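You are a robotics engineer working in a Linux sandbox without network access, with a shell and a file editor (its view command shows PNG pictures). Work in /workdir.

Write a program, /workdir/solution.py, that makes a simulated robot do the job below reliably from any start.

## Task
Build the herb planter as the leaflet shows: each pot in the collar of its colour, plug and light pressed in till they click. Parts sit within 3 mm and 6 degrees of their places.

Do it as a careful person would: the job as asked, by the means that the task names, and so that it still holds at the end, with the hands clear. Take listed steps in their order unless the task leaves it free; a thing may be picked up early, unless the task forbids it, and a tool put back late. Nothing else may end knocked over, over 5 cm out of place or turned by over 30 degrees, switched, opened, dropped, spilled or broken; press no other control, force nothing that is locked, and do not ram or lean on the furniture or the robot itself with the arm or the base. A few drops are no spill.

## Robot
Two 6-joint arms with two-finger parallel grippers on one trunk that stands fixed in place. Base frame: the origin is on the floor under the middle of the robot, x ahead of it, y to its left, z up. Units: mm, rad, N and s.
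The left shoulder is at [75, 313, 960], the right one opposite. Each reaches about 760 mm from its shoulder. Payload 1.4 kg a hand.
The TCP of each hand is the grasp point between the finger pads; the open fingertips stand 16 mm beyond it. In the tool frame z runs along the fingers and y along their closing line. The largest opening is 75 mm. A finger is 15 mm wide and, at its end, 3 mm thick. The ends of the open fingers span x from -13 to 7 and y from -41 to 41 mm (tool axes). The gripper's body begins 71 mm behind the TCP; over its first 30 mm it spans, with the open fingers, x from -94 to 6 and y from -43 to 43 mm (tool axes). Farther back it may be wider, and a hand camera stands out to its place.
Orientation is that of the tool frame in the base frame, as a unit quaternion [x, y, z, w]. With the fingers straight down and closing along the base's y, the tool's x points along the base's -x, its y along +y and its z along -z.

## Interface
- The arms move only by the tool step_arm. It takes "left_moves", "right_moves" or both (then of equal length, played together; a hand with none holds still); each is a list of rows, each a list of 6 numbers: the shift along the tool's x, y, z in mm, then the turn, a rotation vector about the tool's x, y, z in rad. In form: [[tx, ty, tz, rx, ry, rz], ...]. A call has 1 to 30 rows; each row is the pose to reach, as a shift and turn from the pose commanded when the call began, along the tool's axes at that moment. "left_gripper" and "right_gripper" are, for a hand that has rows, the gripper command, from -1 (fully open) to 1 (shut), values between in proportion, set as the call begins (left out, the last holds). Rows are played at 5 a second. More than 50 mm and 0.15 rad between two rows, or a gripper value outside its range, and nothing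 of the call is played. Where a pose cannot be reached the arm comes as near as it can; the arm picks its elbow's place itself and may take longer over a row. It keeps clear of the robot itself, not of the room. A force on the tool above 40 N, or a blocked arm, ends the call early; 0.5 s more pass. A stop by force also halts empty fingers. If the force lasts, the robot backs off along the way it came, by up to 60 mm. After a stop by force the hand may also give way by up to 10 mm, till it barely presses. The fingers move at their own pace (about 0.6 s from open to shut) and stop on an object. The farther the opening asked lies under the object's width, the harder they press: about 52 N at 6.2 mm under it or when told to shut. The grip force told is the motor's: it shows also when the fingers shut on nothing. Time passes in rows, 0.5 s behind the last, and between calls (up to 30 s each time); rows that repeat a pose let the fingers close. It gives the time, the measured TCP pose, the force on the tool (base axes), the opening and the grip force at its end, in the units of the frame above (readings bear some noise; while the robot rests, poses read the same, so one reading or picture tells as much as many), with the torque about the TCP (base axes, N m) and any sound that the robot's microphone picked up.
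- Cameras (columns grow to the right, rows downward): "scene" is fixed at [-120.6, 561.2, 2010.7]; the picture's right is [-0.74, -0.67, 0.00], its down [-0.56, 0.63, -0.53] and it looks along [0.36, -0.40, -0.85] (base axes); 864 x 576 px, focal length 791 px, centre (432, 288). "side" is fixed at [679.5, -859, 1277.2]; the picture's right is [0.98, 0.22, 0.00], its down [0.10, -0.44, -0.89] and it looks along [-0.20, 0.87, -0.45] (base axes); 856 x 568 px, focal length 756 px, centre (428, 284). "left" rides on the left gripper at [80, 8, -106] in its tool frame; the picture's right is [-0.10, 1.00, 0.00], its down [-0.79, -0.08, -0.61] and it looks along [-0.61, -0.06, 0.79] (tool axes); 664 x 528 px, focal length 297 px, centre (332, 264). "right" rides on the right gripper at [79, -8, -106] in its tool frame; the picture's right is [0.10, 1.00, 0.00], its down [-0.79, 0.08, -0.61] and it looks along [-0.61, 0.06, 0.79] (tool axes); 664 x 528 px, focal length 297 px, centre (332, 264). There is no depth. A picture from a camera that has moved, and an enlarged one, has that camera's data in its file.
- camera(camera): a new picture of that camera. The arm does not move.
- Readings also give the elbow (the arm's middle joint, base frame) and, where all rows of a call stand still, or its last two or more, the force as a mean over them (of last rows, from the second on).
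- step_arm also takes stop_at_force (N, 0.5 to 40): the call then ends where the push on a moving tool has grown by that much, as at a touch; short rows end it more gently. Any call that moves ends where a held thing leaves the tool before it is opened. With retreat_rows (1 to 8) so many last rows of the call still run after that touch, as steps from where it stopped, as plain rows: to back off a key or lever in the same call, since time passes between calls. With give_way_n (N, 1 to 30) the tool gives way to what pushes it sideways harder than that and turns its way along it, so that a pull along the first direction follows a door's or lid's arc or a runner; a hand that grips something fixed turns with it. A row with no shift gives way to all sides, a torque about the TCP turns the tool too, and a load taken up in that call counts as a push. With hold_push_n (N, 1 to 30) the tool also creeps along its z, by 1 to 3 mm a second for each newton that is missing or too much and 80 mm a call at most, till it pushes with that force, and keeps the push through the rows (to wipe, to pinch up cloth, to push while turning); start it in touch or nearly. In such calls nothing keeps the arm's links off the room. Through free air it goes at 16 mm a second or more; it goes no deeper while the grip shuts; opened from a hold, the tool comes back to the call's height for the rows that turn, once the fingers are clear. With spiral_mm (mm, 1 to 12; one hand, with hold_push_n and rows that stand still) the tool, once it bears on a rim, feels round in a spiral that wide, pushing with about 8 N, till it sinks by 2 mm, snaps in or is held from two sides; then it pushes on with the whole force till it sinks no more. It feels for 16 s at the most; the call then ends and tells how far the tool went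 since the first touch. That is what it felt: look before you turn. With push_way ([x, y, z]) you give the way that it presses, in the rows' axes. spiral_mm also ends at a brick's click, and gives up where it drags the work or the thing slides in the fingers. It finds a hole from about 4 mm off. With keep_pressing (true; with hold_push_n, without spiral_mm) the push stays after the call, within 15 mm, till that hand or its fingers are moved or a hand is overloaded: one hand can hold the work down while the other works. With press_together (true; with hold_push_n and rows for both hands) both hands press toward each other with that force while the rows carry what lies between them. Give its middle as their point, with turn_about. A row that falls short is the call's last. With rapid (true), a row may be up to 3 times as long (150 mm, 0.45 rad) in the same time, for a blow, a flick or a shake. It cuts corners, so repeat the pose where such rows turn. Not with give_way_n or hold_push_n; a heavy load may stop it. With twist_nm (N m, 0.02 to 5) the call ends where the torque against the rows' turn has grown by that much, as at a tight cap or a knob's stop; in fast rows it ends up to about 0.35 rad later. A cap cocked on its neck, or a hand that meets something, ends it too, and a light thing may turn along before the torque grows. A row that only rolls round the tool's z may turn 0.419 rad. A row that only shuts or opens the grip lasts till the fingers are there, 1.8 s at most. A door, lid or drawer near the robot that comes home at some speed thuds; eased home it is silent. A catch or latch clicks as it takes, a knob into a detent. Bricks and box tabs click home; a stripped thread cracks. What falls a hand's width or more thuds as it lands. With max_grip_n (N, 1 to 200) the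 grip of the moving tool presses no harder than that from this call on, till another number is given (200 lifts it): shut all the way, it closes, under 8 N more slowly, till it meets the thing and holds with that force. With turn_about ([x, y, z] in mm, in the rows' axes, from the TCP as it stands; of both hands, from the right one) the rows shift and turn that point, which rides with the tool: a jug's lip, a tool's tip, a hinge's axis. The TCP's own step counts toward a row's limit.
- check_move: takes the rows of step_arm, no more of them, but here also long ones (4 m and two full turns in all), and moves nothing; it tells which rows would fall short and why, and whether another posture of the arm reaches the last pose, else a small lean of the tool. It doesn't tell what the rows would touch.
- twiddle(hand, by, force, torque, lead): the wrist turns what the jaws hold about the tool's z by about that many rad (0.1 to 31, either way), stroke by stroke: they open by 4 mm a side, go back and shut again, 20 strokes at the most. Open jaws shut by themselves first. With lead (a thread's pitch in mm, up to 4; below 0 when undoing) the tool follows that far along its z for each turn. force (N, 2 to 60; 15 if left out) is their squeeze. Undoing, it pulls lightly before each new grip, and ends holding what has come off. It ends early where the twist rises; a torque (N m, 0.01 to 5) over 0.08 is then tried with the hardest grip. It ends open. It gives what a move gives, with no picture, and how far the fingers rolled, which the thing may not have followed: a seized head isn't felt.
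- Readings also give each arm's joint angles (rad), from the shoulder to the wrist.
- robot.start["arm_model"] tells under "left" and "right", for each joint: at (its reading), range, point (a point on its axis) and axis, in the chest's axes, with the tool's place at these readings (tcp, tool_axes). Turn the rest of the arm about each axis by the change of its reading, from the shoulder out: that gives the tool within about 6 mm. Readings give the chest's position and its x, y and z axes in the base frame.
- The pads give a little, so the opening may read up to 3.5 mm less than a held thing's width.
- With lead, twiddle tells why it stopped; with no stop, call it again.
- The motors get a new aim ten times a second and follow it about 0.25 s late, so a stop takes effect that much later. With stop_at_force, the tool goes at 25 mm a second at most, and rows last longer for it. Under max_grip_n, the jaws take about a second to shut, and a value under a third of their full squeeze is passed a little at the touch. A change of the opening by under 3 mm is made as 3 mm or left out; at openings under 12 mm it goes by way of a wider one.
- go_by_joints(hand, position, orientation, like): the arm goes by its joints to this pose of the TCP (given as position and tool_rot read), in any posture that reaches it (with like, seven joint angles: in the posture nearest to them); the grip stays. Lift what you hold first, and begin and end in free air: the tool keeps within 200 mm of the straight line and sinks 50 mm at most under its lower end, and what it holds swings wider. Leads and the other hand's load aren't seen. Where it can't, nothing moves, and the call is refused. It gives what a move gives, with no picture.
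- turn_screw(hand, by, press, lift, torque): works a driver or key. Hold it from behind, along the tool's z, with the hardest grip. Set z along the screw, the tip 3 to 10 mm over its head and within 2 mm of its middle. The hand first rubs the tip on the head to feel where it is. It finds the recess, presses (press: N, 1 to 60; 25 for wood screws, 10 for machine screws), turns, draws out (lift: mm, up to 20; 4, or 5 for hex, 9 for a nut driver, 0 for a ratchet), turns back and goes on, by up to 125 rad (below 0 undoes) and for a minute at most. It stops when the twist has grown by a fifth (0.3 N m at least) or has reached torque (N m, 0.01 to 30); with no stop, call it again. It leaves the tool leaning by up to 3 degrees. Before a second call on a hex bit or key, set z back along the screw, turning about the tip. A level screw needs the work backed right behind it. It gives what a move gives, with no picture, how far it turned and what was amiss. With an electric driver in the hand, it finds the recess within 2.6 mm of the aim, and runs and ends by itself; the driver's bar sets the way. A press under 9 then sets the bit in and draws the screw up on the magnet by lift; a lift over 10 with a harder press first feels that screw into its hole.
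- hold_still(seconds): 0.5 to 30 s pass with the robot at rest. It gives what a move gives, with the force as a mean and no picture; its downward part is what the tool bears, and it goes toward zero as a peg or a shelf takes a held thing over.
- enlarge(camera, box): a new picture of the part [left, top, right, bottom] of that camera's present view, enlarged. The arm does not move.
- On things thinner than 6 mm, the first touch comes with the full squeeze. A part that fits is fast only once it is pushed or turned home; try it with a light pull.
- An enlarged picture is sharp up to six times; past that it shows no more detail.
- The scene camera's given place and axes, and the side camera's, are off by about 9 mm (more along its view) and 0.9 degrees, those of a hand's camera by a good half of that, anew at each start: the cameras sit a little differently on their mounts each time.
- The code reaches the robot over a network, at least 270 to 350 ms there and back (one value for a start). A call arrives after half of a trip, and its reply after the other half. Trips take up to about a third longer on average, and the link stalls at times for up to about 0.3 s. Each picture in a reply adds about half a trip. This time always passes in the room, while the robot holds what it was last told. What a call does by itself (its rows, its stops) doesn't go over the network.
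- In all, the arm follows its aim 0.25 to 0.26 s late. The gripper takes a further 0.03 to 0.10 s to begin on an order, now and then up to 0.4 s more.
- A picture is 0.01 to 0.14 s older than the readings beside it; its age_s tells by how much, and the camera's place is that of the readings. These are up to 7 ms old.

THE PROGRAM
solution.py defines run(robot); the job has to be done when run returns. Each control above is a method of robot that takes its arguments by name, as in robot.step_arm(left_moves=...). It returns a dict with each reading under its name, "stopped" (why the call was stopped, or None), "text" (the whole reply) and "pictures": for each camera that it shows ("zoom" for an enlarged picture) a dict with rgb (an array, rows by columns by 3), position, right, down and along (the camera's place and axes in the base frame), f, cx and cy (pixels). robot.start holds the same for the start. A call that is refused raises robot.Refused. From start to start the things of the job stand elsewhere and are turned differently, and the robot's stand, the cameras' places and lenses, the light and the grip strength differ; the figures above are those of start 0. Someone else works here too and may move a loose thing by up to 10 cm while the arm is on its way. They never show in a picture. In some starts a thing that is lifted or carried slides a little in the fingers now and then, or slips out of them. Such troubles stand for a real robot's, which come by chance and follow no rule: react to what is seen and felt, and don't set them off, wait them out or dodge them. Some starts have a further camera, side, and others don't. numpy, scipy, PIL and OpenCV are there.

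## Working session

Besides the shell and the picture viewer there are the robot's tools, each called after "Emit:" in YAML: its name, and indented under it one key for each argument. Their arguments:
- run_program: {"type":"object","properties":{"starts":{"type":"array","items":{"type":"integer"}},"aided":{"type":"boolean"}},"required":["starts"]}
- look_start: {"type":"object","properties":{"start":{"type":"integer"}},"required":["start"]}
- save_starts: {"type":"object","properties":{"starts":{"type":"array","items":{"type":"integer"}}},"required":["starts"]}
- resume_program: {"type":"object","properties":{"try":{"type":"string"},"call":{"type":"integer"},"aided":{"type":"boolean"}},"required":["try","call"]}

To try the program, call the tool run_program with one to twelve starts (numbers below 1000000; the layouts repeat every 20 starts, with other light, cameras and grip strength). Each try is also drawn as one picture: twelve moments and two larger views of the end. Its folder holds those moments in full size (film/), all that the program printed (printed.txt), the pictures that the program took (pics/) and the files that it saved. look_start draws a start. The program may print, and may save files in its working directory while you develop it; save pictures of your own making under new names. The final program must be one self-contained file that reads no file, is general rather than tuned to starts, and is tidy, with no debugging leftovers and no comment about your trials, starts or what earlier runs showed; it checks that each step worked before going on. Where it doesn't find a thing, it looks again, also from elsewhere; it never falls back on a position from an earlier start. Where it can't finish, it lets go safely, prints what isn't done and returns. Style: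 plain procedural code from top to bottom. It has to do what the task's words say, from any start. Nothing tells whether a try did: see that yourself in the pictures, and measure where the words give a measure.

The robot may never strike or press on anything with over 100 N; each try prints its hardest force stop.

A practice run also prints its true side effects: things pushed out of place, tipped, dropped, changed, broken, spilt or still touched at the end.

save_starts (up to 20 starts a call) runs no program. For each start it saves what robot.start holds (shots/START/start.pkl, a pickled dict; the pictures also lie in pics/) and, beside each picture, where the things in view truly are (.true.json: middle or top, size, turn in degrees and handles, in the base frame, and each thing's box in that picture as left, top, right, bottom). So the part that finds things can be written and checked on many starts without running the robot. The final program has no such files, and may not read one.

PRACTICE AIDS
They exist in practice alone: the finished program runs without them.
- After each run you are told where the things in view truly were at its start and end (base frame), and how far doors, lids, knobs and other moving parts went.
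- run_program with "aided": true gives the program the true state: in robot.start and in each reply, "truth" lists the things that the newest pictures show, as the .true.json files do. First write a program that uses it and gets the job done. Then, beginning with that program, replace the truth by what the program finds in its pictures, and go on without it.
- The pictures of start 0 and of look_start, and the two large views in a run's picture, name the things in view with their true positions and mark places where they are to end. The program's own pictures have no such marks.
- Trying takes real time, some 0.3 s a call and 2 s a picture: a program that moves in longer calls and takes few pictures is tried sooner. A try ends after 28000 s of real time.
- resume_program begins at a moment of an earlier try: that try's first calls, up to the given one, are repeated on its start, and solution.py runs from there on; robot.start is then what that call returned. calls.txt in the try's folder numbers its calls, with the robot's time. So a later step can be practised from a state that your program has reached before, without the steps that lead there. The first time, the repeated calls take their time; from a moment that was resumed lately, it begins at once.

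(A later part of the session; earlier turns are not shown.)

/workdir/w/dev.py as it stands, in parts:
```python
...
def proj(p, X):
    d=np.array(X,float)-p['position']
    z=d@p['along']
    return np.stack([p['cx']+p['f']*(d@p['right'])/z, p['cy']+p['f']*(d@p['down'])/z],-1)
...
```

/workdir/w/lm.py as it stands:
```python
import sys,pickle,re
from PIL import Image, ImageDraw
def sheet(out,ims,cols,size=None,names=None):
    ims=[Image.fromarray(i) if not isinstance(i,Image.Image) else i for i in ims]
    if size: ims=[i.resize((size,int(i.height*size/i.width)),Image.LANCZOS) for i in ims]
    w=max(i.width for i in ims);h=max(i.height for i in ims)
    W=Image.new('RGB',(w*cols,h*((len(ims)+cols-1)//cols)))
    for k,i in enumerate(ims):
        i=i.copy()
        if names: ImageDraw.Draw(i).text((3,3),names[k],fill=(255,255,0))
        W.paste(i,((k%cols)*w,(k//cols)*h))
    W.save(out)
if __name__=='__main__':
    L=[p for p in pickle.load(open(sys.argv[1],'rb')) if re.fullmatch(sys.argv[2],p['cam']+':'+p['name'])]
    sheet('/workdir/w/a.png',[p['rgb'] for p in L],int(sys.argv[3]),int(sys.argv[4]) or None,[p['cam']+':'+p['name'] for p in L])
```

View /workdir/w/b.png

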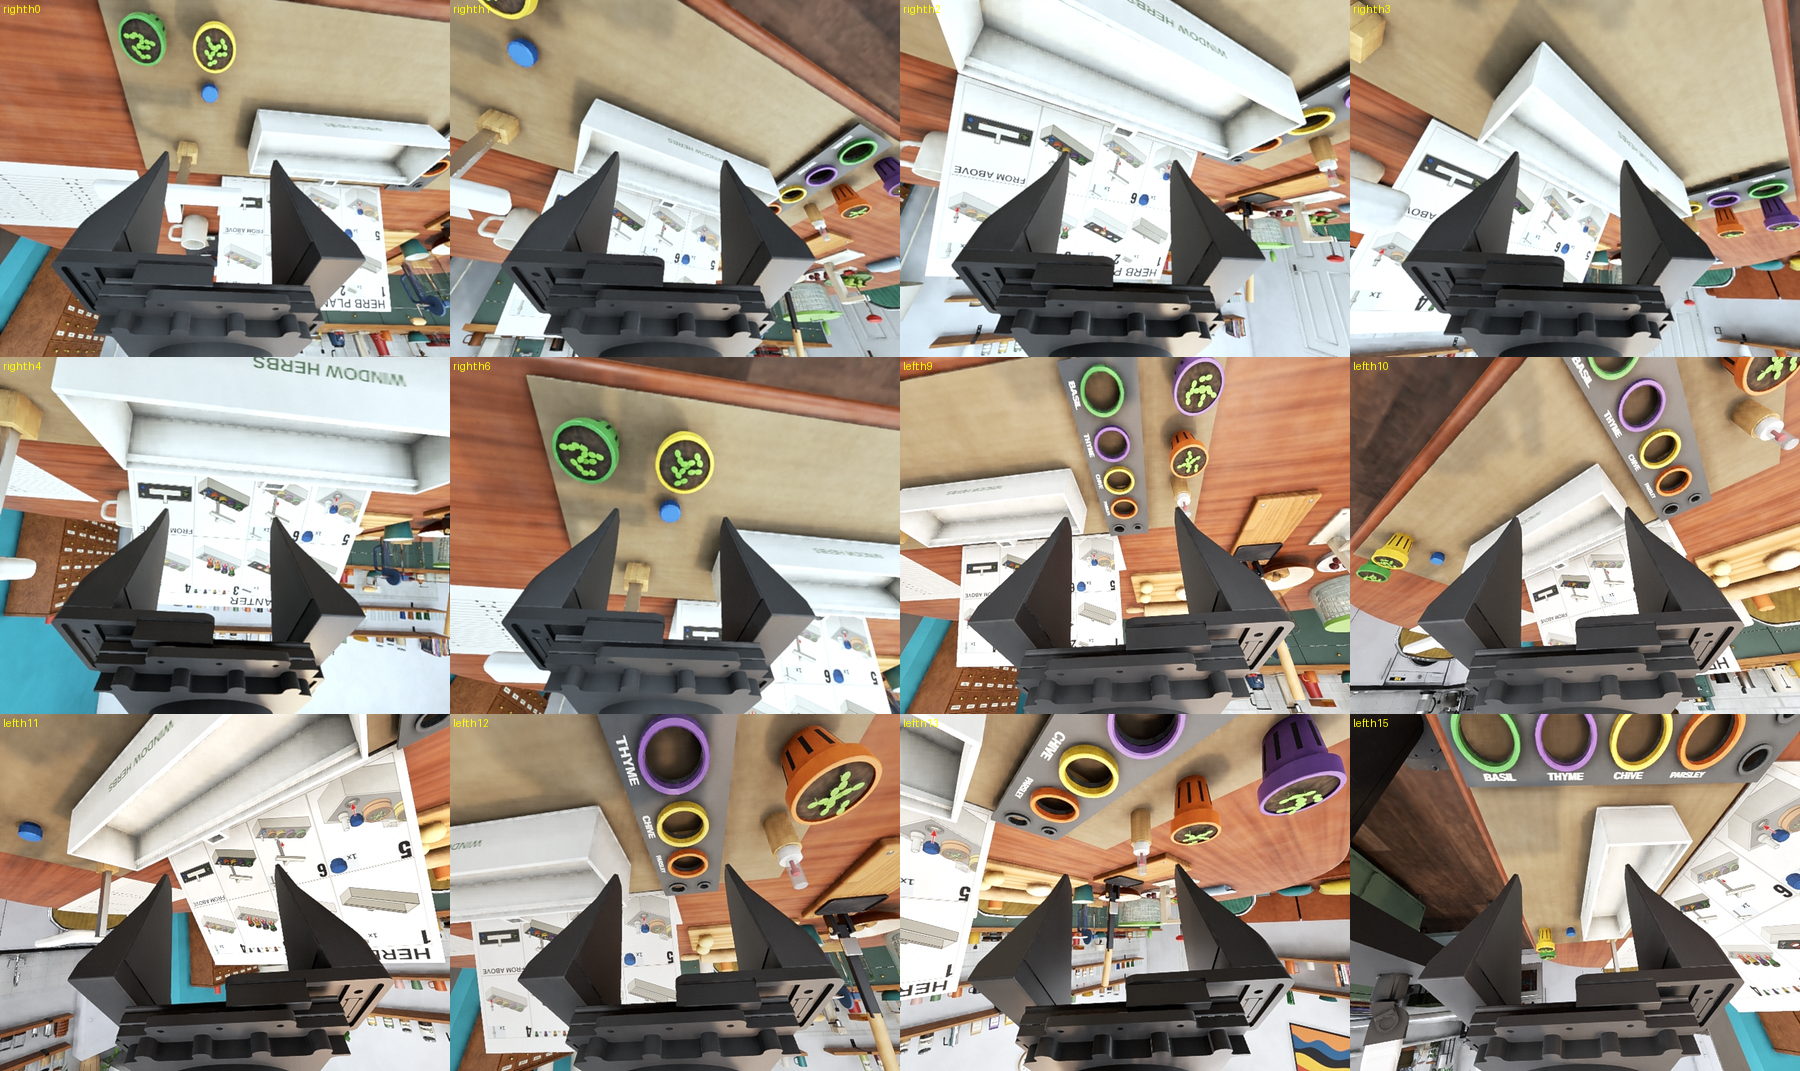

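View /workdir/w/a.png

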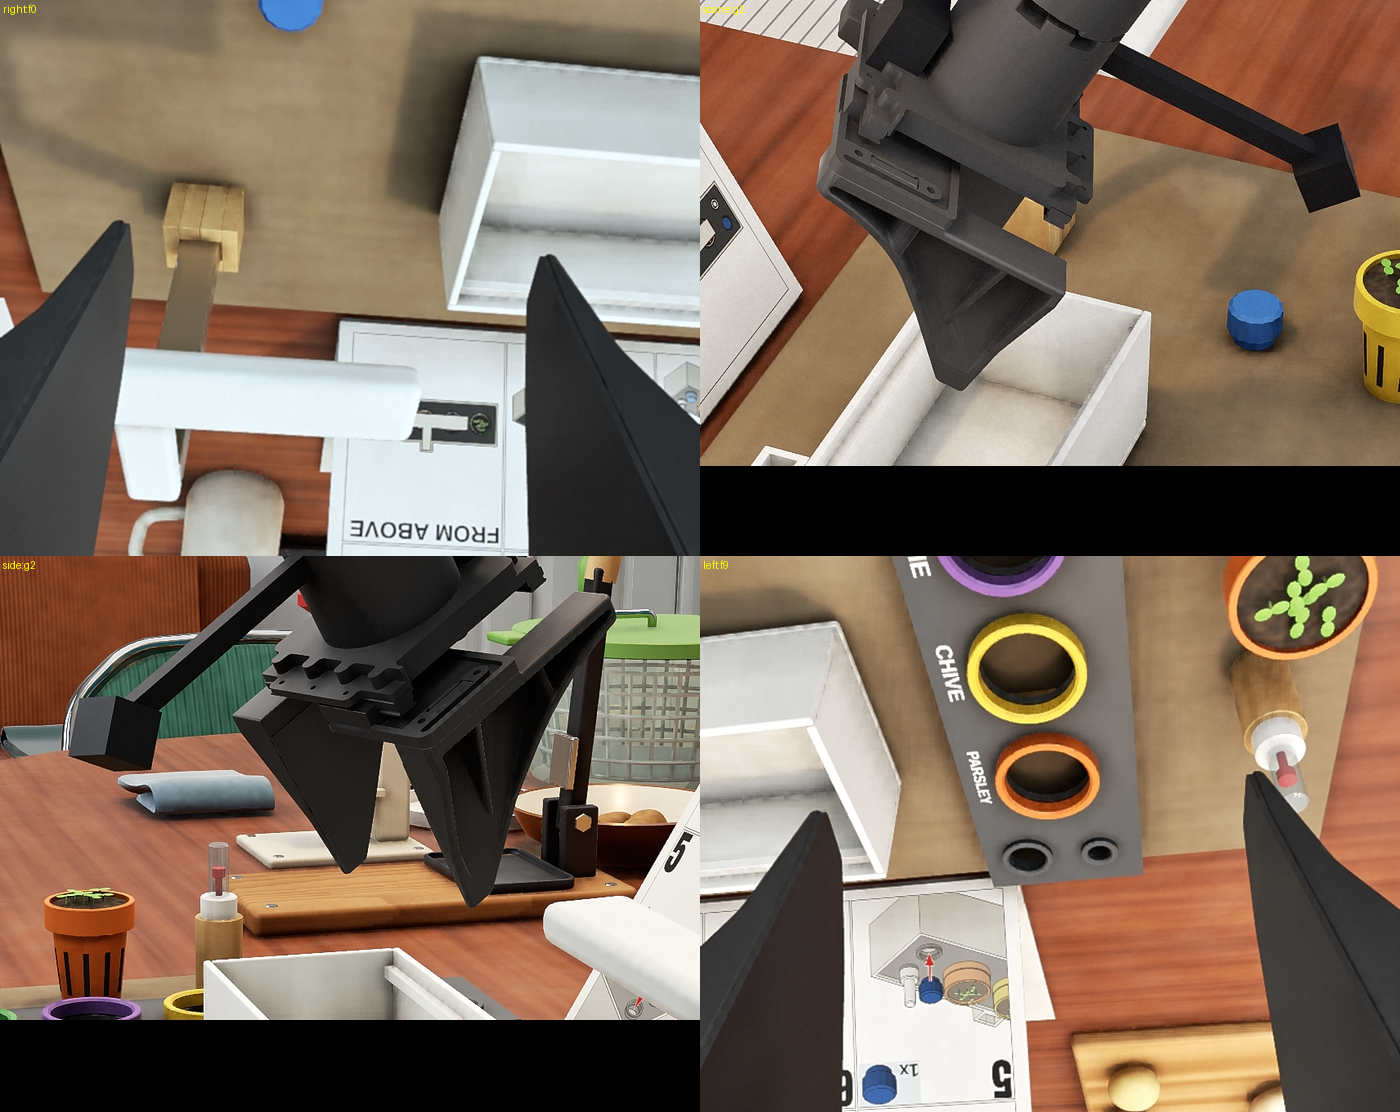

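```bash
cd /workdir; cat > w/vis.py <<'EOF'
import numpy as np, cv2
from scipy.spatial.transform import Rotation as Rot
def rv(v): return Rot.from_rotvec(v).as_matrix()
def pose(p=(0,0,0),R=np.eye(3)):
    T=np.eye(4);T[:3,:3]=R;T[:3,3]=p;return T
def flat(x,y,z,yaw=0): return pose((x,y,z),rv([0,0,yaw]))
def inv(T): return pose(-T[:3,:3].T@T[:3,3],T[:3,:3].T)
def put(T,X): return np.asarray(X,float)@T[:3,:3].T+T[:3,3]
def unit(v): return v/np.maximum(np.linalg.norm(v,axis=-1,keepdims=True),1e-9)
def campose(p): 
    U,_,Vt=np.linalg.svd(np.c_[p['right'],p['down'],p['along']]); return pose(p['position'],U@Vt)
def nudge(T,d): return pose(T[:3,3]+d[:3],rv(d[3:])@T[:3,:3])
def gap(A,B): return np.r_[A[:3,3]-B[:3,3],Rot.from_matrix(A[:3,:3]@B[:3,:3].T).as_rotvec()]
def project(p,C,X):
    Y=put(inv(C),X); z=np.maximum(Y[...,2:],1e-3)
    return Y[...,:2]/z*p['f']+[p['cx']-.5,p['cy']-.5]
def rays(p,C,u):
    return unit(np.concatenate([(u-[p['cx']-.5,p['cy']-.5])/p['f'],np.ones(u.shape[:-1]+(1,))],-1))@C[:3,:3].T
def box(c,x0,x1,y0,y1,z0,z1,bev=0.): return ('box',c,np.array([x0,y0,z0,x1,y1,z1],float),bev)
def rnd(c,x,y,z0,z1,r0,r1=None,bore=0.,bev=0.): return ('round',c,np.array([x,y,z0,z1,r0,r1 or r0,bore],float),bev)

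def hit_solid(s,o,d):
    """Distance along rays to a solid, and a number for the face that is hit."""
    g=s[2]; d=np.where(np.abs(d)<1e-9,1e-9,d)
    if s[0]=='box':
        a,b=(g[:3]-o)/d,(g[3:]-o)/d
        near=np.minimum(a,b); t=near.max(1)
        return np.where((t<np.maximum(a,b).min(1))&(t>0),t,np.inf),near.argmax(1)
    x,y,z0,z1,r0,r1,bore=g; o=o-[x,y,z0]; h=z1-z0; k=(r1-r0)/h; T=[]
    for z,r in((0,r0),(h,r1)):
        t=(z-o[2])/d[:,2]; q=np.hypot(o[0]+t*d[:,0],o[1]+t*d[:,1])
        T.append(np.where((q<=r)&(q>=bore),t,np.inf))
    for r,k,sg in((r0,k,-1),(bore,0,1))[:1+(bore>0)]:
        e=r+k*o[2]; A=d[:,0]**2+d[:,1]**2-(k*d[:,2])**2; B=d[:,:2]@o[:2]-k*e*d[:,2]; D=B*B-A*(o[:2]@o[:2]-e*e)
        t=(-B+sg*np.sqrt(np.maximum(D,0)))/A; z=o[2]+t*d[:,2]
        T.append(np.where((D>0)&(z>=0)&(z<=h),t,np.inf))
    T=np.array(T); T[T<=0]=np.inf
    return T.min(0),T.argmin(0)

def cast(shapes,poses,o,d):
    """nearest hit: distance, solid number, face; and the list of solids"""
    best=np.full(len(d),np.inf); who=np.full(len(d),-1); face=np.zeros(len(d),int); L=[]
    for n in shapes:
        oo=put(inv(poses[n]),o); dd=d@poses[n][:3,:3]
        for s in shapes[n]:
            t,f=hit_solid(s,oo,dd)
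            if s[0]=='box' and n=='deck':
                X=oo+np.minimum(t,1e6)[:,None]*dd
                for b in shapes[n][1:]: t[np.hypot(X[:,0]-b[2][0],X[:,1]-b[2][1])<b[2][6]+.01]=np.inf
            m=t<best; best[m]=t[m]; who[m]=len(L); face[m]=f[m]; L.append((n,s))
    return best,who,face,L

def outline(s,eye,pitch,counts=None):
    """points and tangents on the edges of a solid, seen from eye (own axes); edge numbers"""
    g=s[2]; b=s[3]; P=[];T=[]
    def num(l):
        return max(1,int(l/pitch)) if counts is None else counts[len(P)]
    def line(A,B):
        n=num(np.linalg.norm(B-A)); P.append(A+((np.arange(n)+.5)/n*.9+.05)[:,None]*(B-A)); T.append(np.tile(unit(B-A),(n,1)))
    if s[0]=='box':
        lo,hi=g[:3]+b,g[3:]-b
        for a in range(3):
            for i in(0,1):
                for j in(0,1):
                    A=lo.copy(); A[(a+1)%3]=(lo,hi)[i][(a+1)%3]; A[(a+2)%3]=(lo,hi)[j][(a+2)%3]; B=A.copy(); B[a]=hi[a]; line(A,B)
    else:
        x,y,z0,z1,r0,r1,bore=g
        for z,r in((z0+b,r0-b),(z1-b,r1-b),(z0+b,bore+b),(z1-b,bore+b))[:4 if bore else 2]:
            n=max(12,num(2*np.pi*r)); a=(np.arange(n)+.5)/n*2*np.pi
            P.append(np.c_[x+r*np.cos(a),y+r*np.sin(a),np.full(n,z)]); T.append(np.c_[-np.sin(a),np.cos(a),np.zeros(n)])
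        e=eye-[x,y,z0]; c=np.clip((r0+(r1-r0)/(z1-z0)*e[2])/np.hypot(e[0],e[1]),-1,1)
        for a in np.arctan2(e[1],e[0])+np.array([-1,1])*np.arccos(c):
            line(*[np.array([x+(r-b)*np.cos(a),y+(r-b)*np.sin(a),z]) for z,r in((z0+b,r0),(z1-b,r1))])
    return np.vstack(P),np.vstack(T),[len(p) for p in P],np.concatenate([np.full(len(p),k) for k,p in enumerate(P)])

def edges(p,C,shapes,poses,use,px=7,creases=False):
    H,W=p['rgb'].shape[:2]; eye=C[:3,3]; out=[]; k=-1
    for n in shapes:
        for i,s in enumerate(shapes[n]):
            k+=1
            if n not in use: continue
            e=put(inv(poses[n]),eye)
            mid=(s[2][:3]+s[2][3:])/2 if s[0]=='box' else s[2][:3]
            P,T,cnt,en=outline(s,e,max(1.,px*np.linalg.norm(e-mid)/p['f']))
            N=unit(np.cross(T,P-e))
            for sg in(1,-1):
                X=put(poses[n],P+sg*s[3]*N); u=project(p,C,X)
                m=(u>3).all(1)&(u<[W-4,H-4]).all(1)&((X-eye)@C[:3,2]>15)
                out.append((X[m],(T@poses[n][:3,:3].T)[m],sg*(N@poses[n][:3,:3].T)[m],u[m],np.full(m.sum(),k),np.nonzero(m)[0],np.full(m.sum(),sg),en[m]+16*k))
    X,T,N,u,sol,idx,sg,en=[np.concatenate(a) for a in zip(*out)]
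    t=unit(project(p,C,X+T*.1)-u); n=np.c_[-t[:,1],t[:,0]]; n*=np.sign(((project(p,C,X+N*.1)-u)*n).sum(1))[:,None]
    dist=np.linalg.norm(X-eye,axis=1); scale=p['f']/((X-eye)@C[:3,2])
    bev=np.array([s[3] for nn in shapes for s in shapes[nn]])[sol]
    w=np.maximum(1.,(.3+.45*bev)*scale)[:,None]
    tt,who,face,L=cast(shapes,poses,eye,rays(p,C,np.vstack([u-w*n,u+w*n,u])))
    tt,who,face=tt.reshape(3,-1),who.reshape(3,-1),face.reshape(3,-1)
    col=np.array([s[1] for _,s in L]+['any'])[who]
    m=(who[0]==sol)&(tt[2]>dist-2-4*bev)&(tt[1]>dist-3-4*bev)&(col[0]!=col[1])&(col[1]!='robot')
    m&=(np.abs(tt[0]-dist)<25)&((tt[1]>dist+3)|(who[1]==sol)|(np.array([s[0]=='box' for _,s in L]+[True])[who[1]])|(who[1]<sol))
    return dict(X=X[m],n=n[m],u=u[m],sol=sol[m],idx=idx[m],sg=sg[m],en=en[m],inner=col[0][m],outer=col[1][m],scale=scale[m],body=np.array([nn for nn,_ in L])[sol[m]])

COL=dict(white=(215,215,212),board=(140,115,85),deck=(75,75,75),bore=(30,30,30),green=(55,140,55),purple=(120,65,165),yellow=(215,180,30),orange=(220,100,30),blue=(35,90,180),wood=(185,140,80),soil=(60,42,32),metal=(130,120,110),glass=(160,150,150),red=(180,60,70),table=(150,75,50),robot=(40,40,42),leaflet=(215,215,212))
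def profile(p,E,R):
    if 'fl' not in p: p['fl']=cv2.GaussianBlur(p['rgb'].astype(np.float32),(0,0),.7)
    s=np.arange(-R-3,R+3.01,.5); t=np.c_[-E['n'][:,1],E['n'][:,0]]; V=0
    for k in(-1.5,0,1.5):
        U=(E['u']+k*t)[:,None]+s[None,:,None]*E['n'][:,None]
        V=V+cv2.remap(p['fl'],U[...,0].astype(np.float32),U[...,1].astype(np.float32),cv2.INTER_LINEAR,borderMode=cv2.BORDER_REPLICATE)/3
    return s,V
def search(p,E,R):
    s,V=profile(p,E,R); G=(V[:,4:]-V[:,:-4]); s=s[2:-2]
    D=unit(np.array([np.subtract(COL.get(b,COL[a]),COL[a]) for a,b in zip(E['inner'],E['outer'])],float))
    g=np.einsum('ijk,ik->ij',G,D); mag=np.linalg.norm(G,axis=2)
    free=np.isin(E['outer'],['any','metal','glass'])|np.isin(E['inner'],['metal','glass'])
    g[free]=mag[free]; g=np.where(g>.6*mag,g,0)
    pk=(g[:,1:-1]>=g[:,:-2])&(g[:,1:-1]>g[:,2:])&(g[:,1:-1]>12)
    sc=np.where(pk,g[:,1:-1]*np.exp(-.5*(s[1:-1]/(R*.7))**2),0); j=sc.argmax(1); i=np.arange(len(j))
    a,b,c=mag[i,j],mag[i,j+1],mag[i,j+2]
    return s[j+1]+.5*np.clip((a-c)/np.minimum(2*(a-2*b+c),-1e-6),-1,1),sc[i,j]>0
def draw(p,E,off=None,ok=None,k=1):
    im=cv2.resize(p['rgb'],None,fx=k,fy=k,interpolation=cv2.INTER_CUBIC)
    for i,u in enumerate(E['u']):
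        f=lambda v:tuple(np.round(((v+.5)*k-.5)*16).astype(int).tolist())
        if off is not None and ok[i]: cv2.line(im,f(u),f(u+off[i]*E['n'][i]),(255,0,255),1,cv2.LINE_AA,4)
        cv2.circle(im,f(u),16,(0,255,255) if ok is None or ok[i] else (255,0,0),-1,cv2.LINE_AA,4)
    return im
EOF
cat > w/geo.py <<'EOF'
from vis import *
G=dict(tl=165,tw=50,th=70,wall=4,tb=1,sx=13,sy0=50,sy1=71,sz0=25,sz1=65,
 dl=160,dw=45,dh=6,c0=-125,cp=62,cy=0,cr=26,cb=21.5,ch=14,cbev=.4,gx=132,gy=20,gr=11,gb=7,gh=10,px=132,py=-20,pr=15,pb=11,ph=10,
 potr=25.5,potz=42,poth=57,potb=22.5,pot0=16.5,pot1=21,potbev=.5,plr=13.2,plz=8,plh=22,pls=10,
 gar=10.5,gaz0=44,gaz1=57,gat=6,gah=86,hor=13.5,hoh=46,
 lpx=8,lpy=8,lh=170,lax=8,lat=180,lay=8,lbx=95,lby0=-74,lby1=-44,lbz0=168,lbz1=180,lbev=3,lhx=17,lhy=15,lhh=35,bl=395,bw=165)
def shapes(G):
    g=type('g',(),G)
    S={}
    w=g.wall
    S['board']=[box('board',-g.bl,g.bl,-g.bw,g.bw,-11,0,.5)]
    S['trough']=[box('white',-g.tl,g.tl,-g.tw,-g.tw+w,0,g.th,g.tb),box('white',-g.tl,g.tl,g.tw-w,g.tw,0,g.th,g.tb),box('white',-g.tl,-g.tl+w,-g.tw,g.tw,0,g.th,g.tb),box('white',g.tl-w,g.tl,-g.tw,g.tw,0,g.th,g.tb),box('white',-g.tl+2,g.tl-2,-g.tw+2,g.tw-2,0,4),box('white',-g.sx,g.sx,g.tw-1,g.sy1,g.sz0,g.sz1,.5)]
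    S['deck']=[box('deck',-g.dl,g.dl,-g.dw,g.dw,0,g.dh)]
    for k,c in enumerate(('green','purple','yellow','orange')):
        S['deck']+=[rnd('bore',g.c0+k*g.cp,g.cy,0,g.dh-.01,g.cb+.1,bore=g.cb),rnd(c,g.c0+k*g.cp,g.cy,g.dh,g.ch,g.cr,bore=g.cb,bev=g.cbev)]
        S[c]=[rnd(c,0,0,0,g.potz,g.pot0,g.pot1),rnd(c,0,0,g.potz,g.poth,g.potr,bore=g.potb,bev=g.potbev),rnd('soil',0,0,g.potz+1,g.poth-3,g.potb+.1)]
    for x,y,r,b,h in((g.gx,g.gy,g.gr,g.gb,g.gh),(g.px,g.py,g.pr,g.pb,g.ph)):
        S['deck']+=[rnd('bore',x,y,0,h-.3,b+.1,bore=b),rnd('deck',x,y,g.dh,h,r,bore=b+.05)]
    S['plug']=[rnd('blue',0,0,0,g.plz,g.pls,bev=.5),rnd('blue',0,0,g.plz,g.plh,g.plr,bev=1)]
    S['gauge']=[rnd('white',0,0,0,g.gaz0,6),rnd('white',0,0,g.gaz0,g.gaz1,g.gar,bev=.5),rnd('glass',0,0,g.gaz1,g.gah,g.gat,bev=.5)]
    S['cup']=[rnd('wood',0,0,0,g.hoh,g.hor,bev=.5)]
    S['light']=[box('metal',-g.lpx,g.lpx,-g.lpy,g.lpy,0,g.lh,.5),box('white',-g.lax,g.lax,g.lby1-5,g.lay,g.lh,g.lat,2),box('white',-g.lbx,g.lbx,g.lby0,g.lby1,g.lbz0,g.lbz1,g.lbev)]
    S['block']=[box('wood',-g.lhx,g.lhx,-g.lhy,g.lhy,0,g.lhh,.5)]
    return S
q=-np.pi/2
P0=dict(board=flat(550,-70,761,q),trough=flat(580,-70,761,q),deck=flat(550,175,773),green=flat(430,-400,761),purple=flat(425,280,761),yellow=flat(430,-315,761),orange=flat(510,280,761),plug=flat(505,-320,761),gauge=flat(585,280,763),cup=flat(585,280,761),light=flat(632,-360,761,q),block=flat(632,-360,761,q))
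EOF
cat > w/ba.py <<'EOF'
import pickle,sys,os,scipy.sparse as sp
from geo import *
from lm import sheet
np.set_printoptions(precision=2,suppress=True,linewidth=200)
def pts(S,poses,p,C,E,counts):
    """recompute the sample points for changed shapes"""
    X=np.zeros_like(E['X']); k=-1
    for n in S:
        for s in S[n]:
            k+=1; m=E['sol']==k
            if not m.any(): continue
            e=put(inv(poses[n]),C[:3,3])
            if k not in counts:
                mid=(s[2][:3]+s[2][3:])/2 if s[0]=='box' else s[2][:3]
                counts[k]=outline(s,e,max(1.,7*np.linalg.norm(e-mid)/p['f']))[2]
            P,T,_,_=outline(s,e,1,counts[k]); N=unit(np.cross(T,P-e))
            X[m]=put(poses[n],P[E['idx'][m]]+E['sg'][m,None]*s[3]*N[E['idx'][m]])
    return X
def jac(p,C,X,n):
    Y=put(inv(C),X); g=np.c_[n,-(n*Y[:,:2]).sum(1)/Y[:,2]]*p['f']/Y[:,2:]
    return g@C[:3,:3].T
def step(L,cams,poses,G,Rmm,gfree,bfree,use,sig):
    S=shapes(G); keys=list(cams); nb=len(bfree); N=6*len(keys)+6*nb+len(gfree); rows=[];res=[]
    Sd=[shapes({**G,g:G[g]+.01}) for g in gfree]
    for p in L:
        C=cams[p['key']]; E=edges(p,C,S,poses,use)
        if len(E['u'])<3: continue
        R=int(np.clip(Rmm*np.median(E['scale']),3,90)); off,ok=search(p,E,R); p['E']=(E,off,ok)
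        g=jac(p,C,E['X'],E['n']); J=np.zeros((len(g),N)); k=keys.index(p['key'])*6
        J[:,k:k+6]=-np.c_[g,np.cross(E['X']-C[:3,3],g)]
        for i,b in enumerate(bfree):
            k=6*len(keys)+6*i; J[:,k:k+6]=np.c_[g,np.cross(E['X']-poses[b][:3,3],g)]*(E['body']==b)[:,None]
        cnt={}
        if gfree: X0=pts(S,poses,p,C,E,cnt)
        for i,Sx in enumerate(Sd):
            ch=[n for n in S if n in E['body'] and any((a[2]!=b[2]).any() or a[3]!=b[3] for a,b in zip(S[n],Sx[n]))]
            if ch:
                m=np.isin(E['body'],ch); E2={a:v[m] for a,v in E.items()}
                J[m,N-len(gfree)+i]=((pts(Sx,poses,p,C,E2,cnt)-X0[m])*g[m]).sum(1)/.01
        sc=np.linalg.norm(g,axis=1); rows.append(sp.csr_matrix((J/sc[:,None])[ok])); res.append((off/sc)[ok])
    J=sp.vstack(rows).tocsr(); r=np.concatenate(res)
    pr=np.concatenate([np.tile([1/10]*3+[1/.03]*3,len(keys))]+[1/np.array(bfree[b],float) for b in bfree]+[np.full(len(gfree),1/.3)])
    x=np.zeros(N)
    for s in np.geomspace(max(Rmm/2,sig),sig,12):
        w=1/(1+((r-J@x)/s)**2)**2/s**2/4
        x=np.linalg.solve((J.T@J.multiply(w[:,None])).toarray()+np.diag(pr**2),J.T@(w*r))
    for i,k in enumerate(keys): cams[k]=nudge(cams[k],x[6*i:6*i+6])
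    for i,b in enumerate(bfree): poses[b]=nudge(poses[b],x[6*(len(keys)+i):][:6])
    for i,g in enumerate(gfree): G[g]=round(G[g]+x[N-len(gfree)+i],3)
    e=np.abs(r-J@x); return len(r),np.median(e),np.mean(e<.5)
def load():
    L=[]
    for s in(1,3,16,18):
        for p in pickle.load(open(f'/workdir/runs/004_start{s}/log.pkl','rb')):
            if p['cam'] in('scene','side') and p['name'][0]!='g' or p['name']=='gauge': p['key']=(s,p['cam']); L.append(p)
    return L
if __name__=='__main__':
    L=load(); cams={p['key']:campose(p) for p in L}; poses=dict(P0)
    for k in cams:
        F=[p for p in L if p['name']=='full' and p['key']==k]; c={k:cams[k]}
        for R in(45,35,25,15,10,6,4): o=step(F,c,poses,G,R,[],{},['trough','deck','green','purple','yellow','orange','plug','board'],1.5)
        print(k,o,gap(c[k],cams[k])*[1,1,1,57,57,57]); cams[k]=c[k]
    pickle.dump((cams,poses,G),open('ba0.pkl','wb'))
    F=[p for p in L if p['name']=='full']
    sheet('a.png',[draw(p,*p['E']) for p in F],3,640)
EOF
cd w; time python3 ba.py
```

```text
(1, 'scene') (607, np.float64(0.6583371233479607), np.float64(0.41515650741350907)) [-2.55  3.07 15.25  0.01  1.41  0.23]
(1, 'side') (581, np.float64(0.8331827488080525), np.float64(0.3614457831325301)) [ -3.31 -15.02   3.89  -0.69   0.55  -0.12]
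(3, 'scene') (533, np.float64(0.6516683692963583), np.float64(0.4090056285178236)) [ -7.14 -14.12   8.21   0.67  -0.01  -0.2 ]
(3, 'side') (631, np.float64(1.0694654866868554), np.float64(0.33438985736925514)) [-10.85   4.27  -4.05  -0.39  -0.63  -0.3 ]
(16, 'scene') (678, np.float64(0.5848320379978642), np.float64(0.4557522123893805)) [ 1.18 13.21  6.22  0.43 -0.06 -0.91]
(16, 'side') (477, np.float64(1.396575314352863), np.float64(0.2348008385744235)) [-34.17   8.31  -1.53  -0.67  -0.72  -1.11]
(18, 'scene') (436, np.float64(0.9725778208604743), np.float64(0.3876146788990826)) [-9.42 -2.17  8.71 -0.09 -0.84  0.2 ]
(18, 'side') (485, np.float64(0.968747486795213), np.float64(0.2927835051546392)) [  9.39  -3.09 -12.61  -0.23  -1.03  -0.39]
real	0m6.711s
user	0m5.961s
sys	0m0.539s
```

View /workdir/w/a.png

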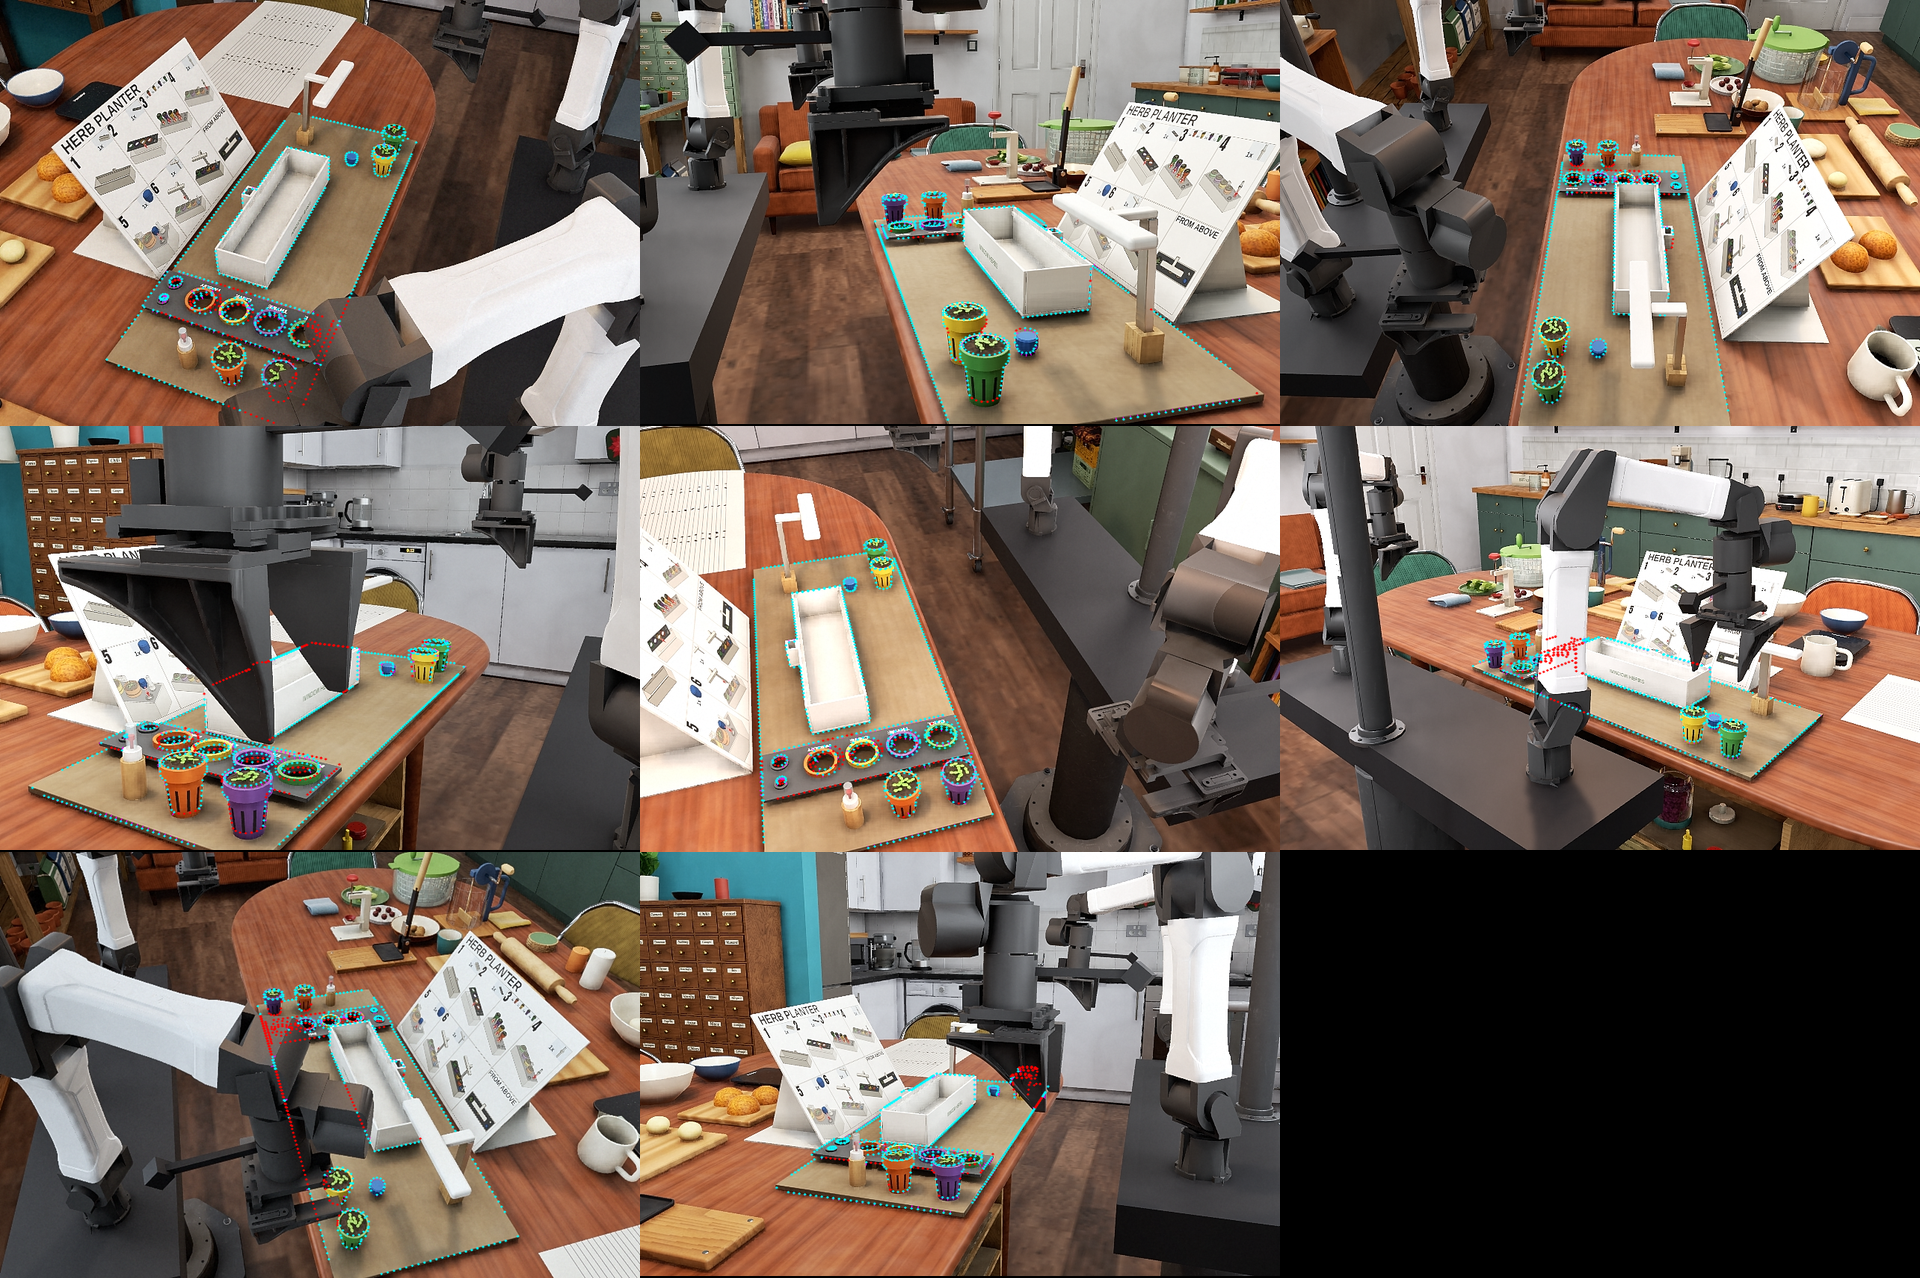

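```bash
cd /workdir/w; cat > ba2.py <<'EOF'
from ba import *
L=load(); cams,poses,G=pickle.load(open('ba0.pkl','rb'))
L=[p for p in L if p['key'] not in((16,'side'),) and not(p['key']==(3,'side') and p['name'][0]=='t')]
use=list(P0)
gf=[g for g in G if g not in('dl','dw','wall','sz0','cbev','potbev','tb')]
e=1e-4
bf=dict(trough=[3,3,e,e,e,.01],board=[3,3,e,e,e,.01],light=[3,3,e,.03,.03,.01],block=[3,3,e,e,e,e])
for R in(8,8,6,5,4,3,2,2,1.5,1.2):
    print(R,step(L,cams,poses,G,R,gf,bf,use,max(.2,R/6)))
print({k:round(float(v),2) for k,v in G.items()})
for b in bf: print(b,gap(poses[b],P0[b])*[1,1,1,57,57,57])
pickle.dump((cams,poses,G),open('ba1.pkl','wb'))
F=[p for p in L if (p['key'],p['name']) in [((1,'scene'),n) for n in('tm','d3','gauge','light')]+[((1,'side'),n) for n in('light','pots')]]
sheet('a.png',[draw(p,*p['E']) for p in F],2)
EOF
time python3 ba2.py
```

```text
8 (48473, np.float64(0.5427960865357881), np.float64(0.46947785365048583))
8 (49639, np.float64(0.4568493496014977), np.float64(0.5278712302826407))
6 (49162, np.float64(0.3664125426384383), np.float64(0.5900695659249013))
5 (48512, np.float64(0.31369631211706916), np.float64(0.6345852572559367))
4 (48155, np.float64(0.26267953244358444), np.float64(0.6788910808846433))
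3 (47808, np.float64(0.2048103406365508), np.float64(0.7078522423025435))
2 (47058, np.float64(0.14877488786835613), np.float64(0.738556674741808))
2 (46503, np.float64(0.13738393364141782), np.float64(0.7549190374814528))
1.5 (45244, np.float64(0.11526359009196716), np.float64(0.7853417027672177))
1.2 (44586, np.float64(0.10244307366384328), np.float64(0.7976046292558202))
{'tl': 164.99, 'tw': 50.04, 'th': 66.27, 'wall': 4.0, 'tb': 1.0, 'sx': 14.45, 'sy0': 50.0, 'sy1': 70.88, 'sz0': 25.0, 'sz1': 66.32, 'dl': 160.0, 'dw': 45.0, 'dh': 1.11, 'c0': -124.98, 'cp': 65.02, 'cy': -0.01, 'cr': 25.86, 'cb': 22.44, 'ch': 10.22, 'cbev': 0.4, 'gx': 132.25, 'gy': 18.45, 'gr': 10.99, 'gb': 6.14, 'gh': 6.43, 'px': 133.04, 'py': -20.06, 'pr': 14.97, 'pb': 10.63, 'ph': 4.48, 'potr': 25.42, 'potz': 41.3, 'poth': 56.25, 'potb': 22.32, 'pot0': 16.97, 'pot1': 21.23, 'potbev': 0.5, 'plr': 13.32, 'plz': 6.14, 'plh': 17.06, 'pls': 11.87, 'gar': 10.57, 'gaz0': 42.14, 'gaz1': 55.04, 'gat': 6.0, 'gah': 81.74, 'hor': 13.63, 'hoh': 42.04, 'lpx': 9.58, 'lpy': 5.83, 'lh': 166.84, 'lax': 9.84, 'lat': 176.32, 'lay': 5.88, 'lbx': 95.12, 'lby0': -76.11, 'lby1': -44.9, 'lbz0': 164.79, 'lbz1': 178.43, 'lbev': 4.83, 'lhx': 17.31, 'lhy': 14.49, 'lhh': 34.48, 'bl': 388.64, 'bw': 162.96}
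trough [-0.01 -0.08  0.    0.   -0.02 -0.  ]
board [-0.71  0.18 -0.   -0.    0.01 -0.01]
light [ 3.68 -0.17 -0.   -0.04 -2.21 -0.  ]
block [ 2.64  6.09 -0.   -0.   -0.    0.  ]
real	1m51.696s
user	1m50.300s
sys	0m1.179s
```

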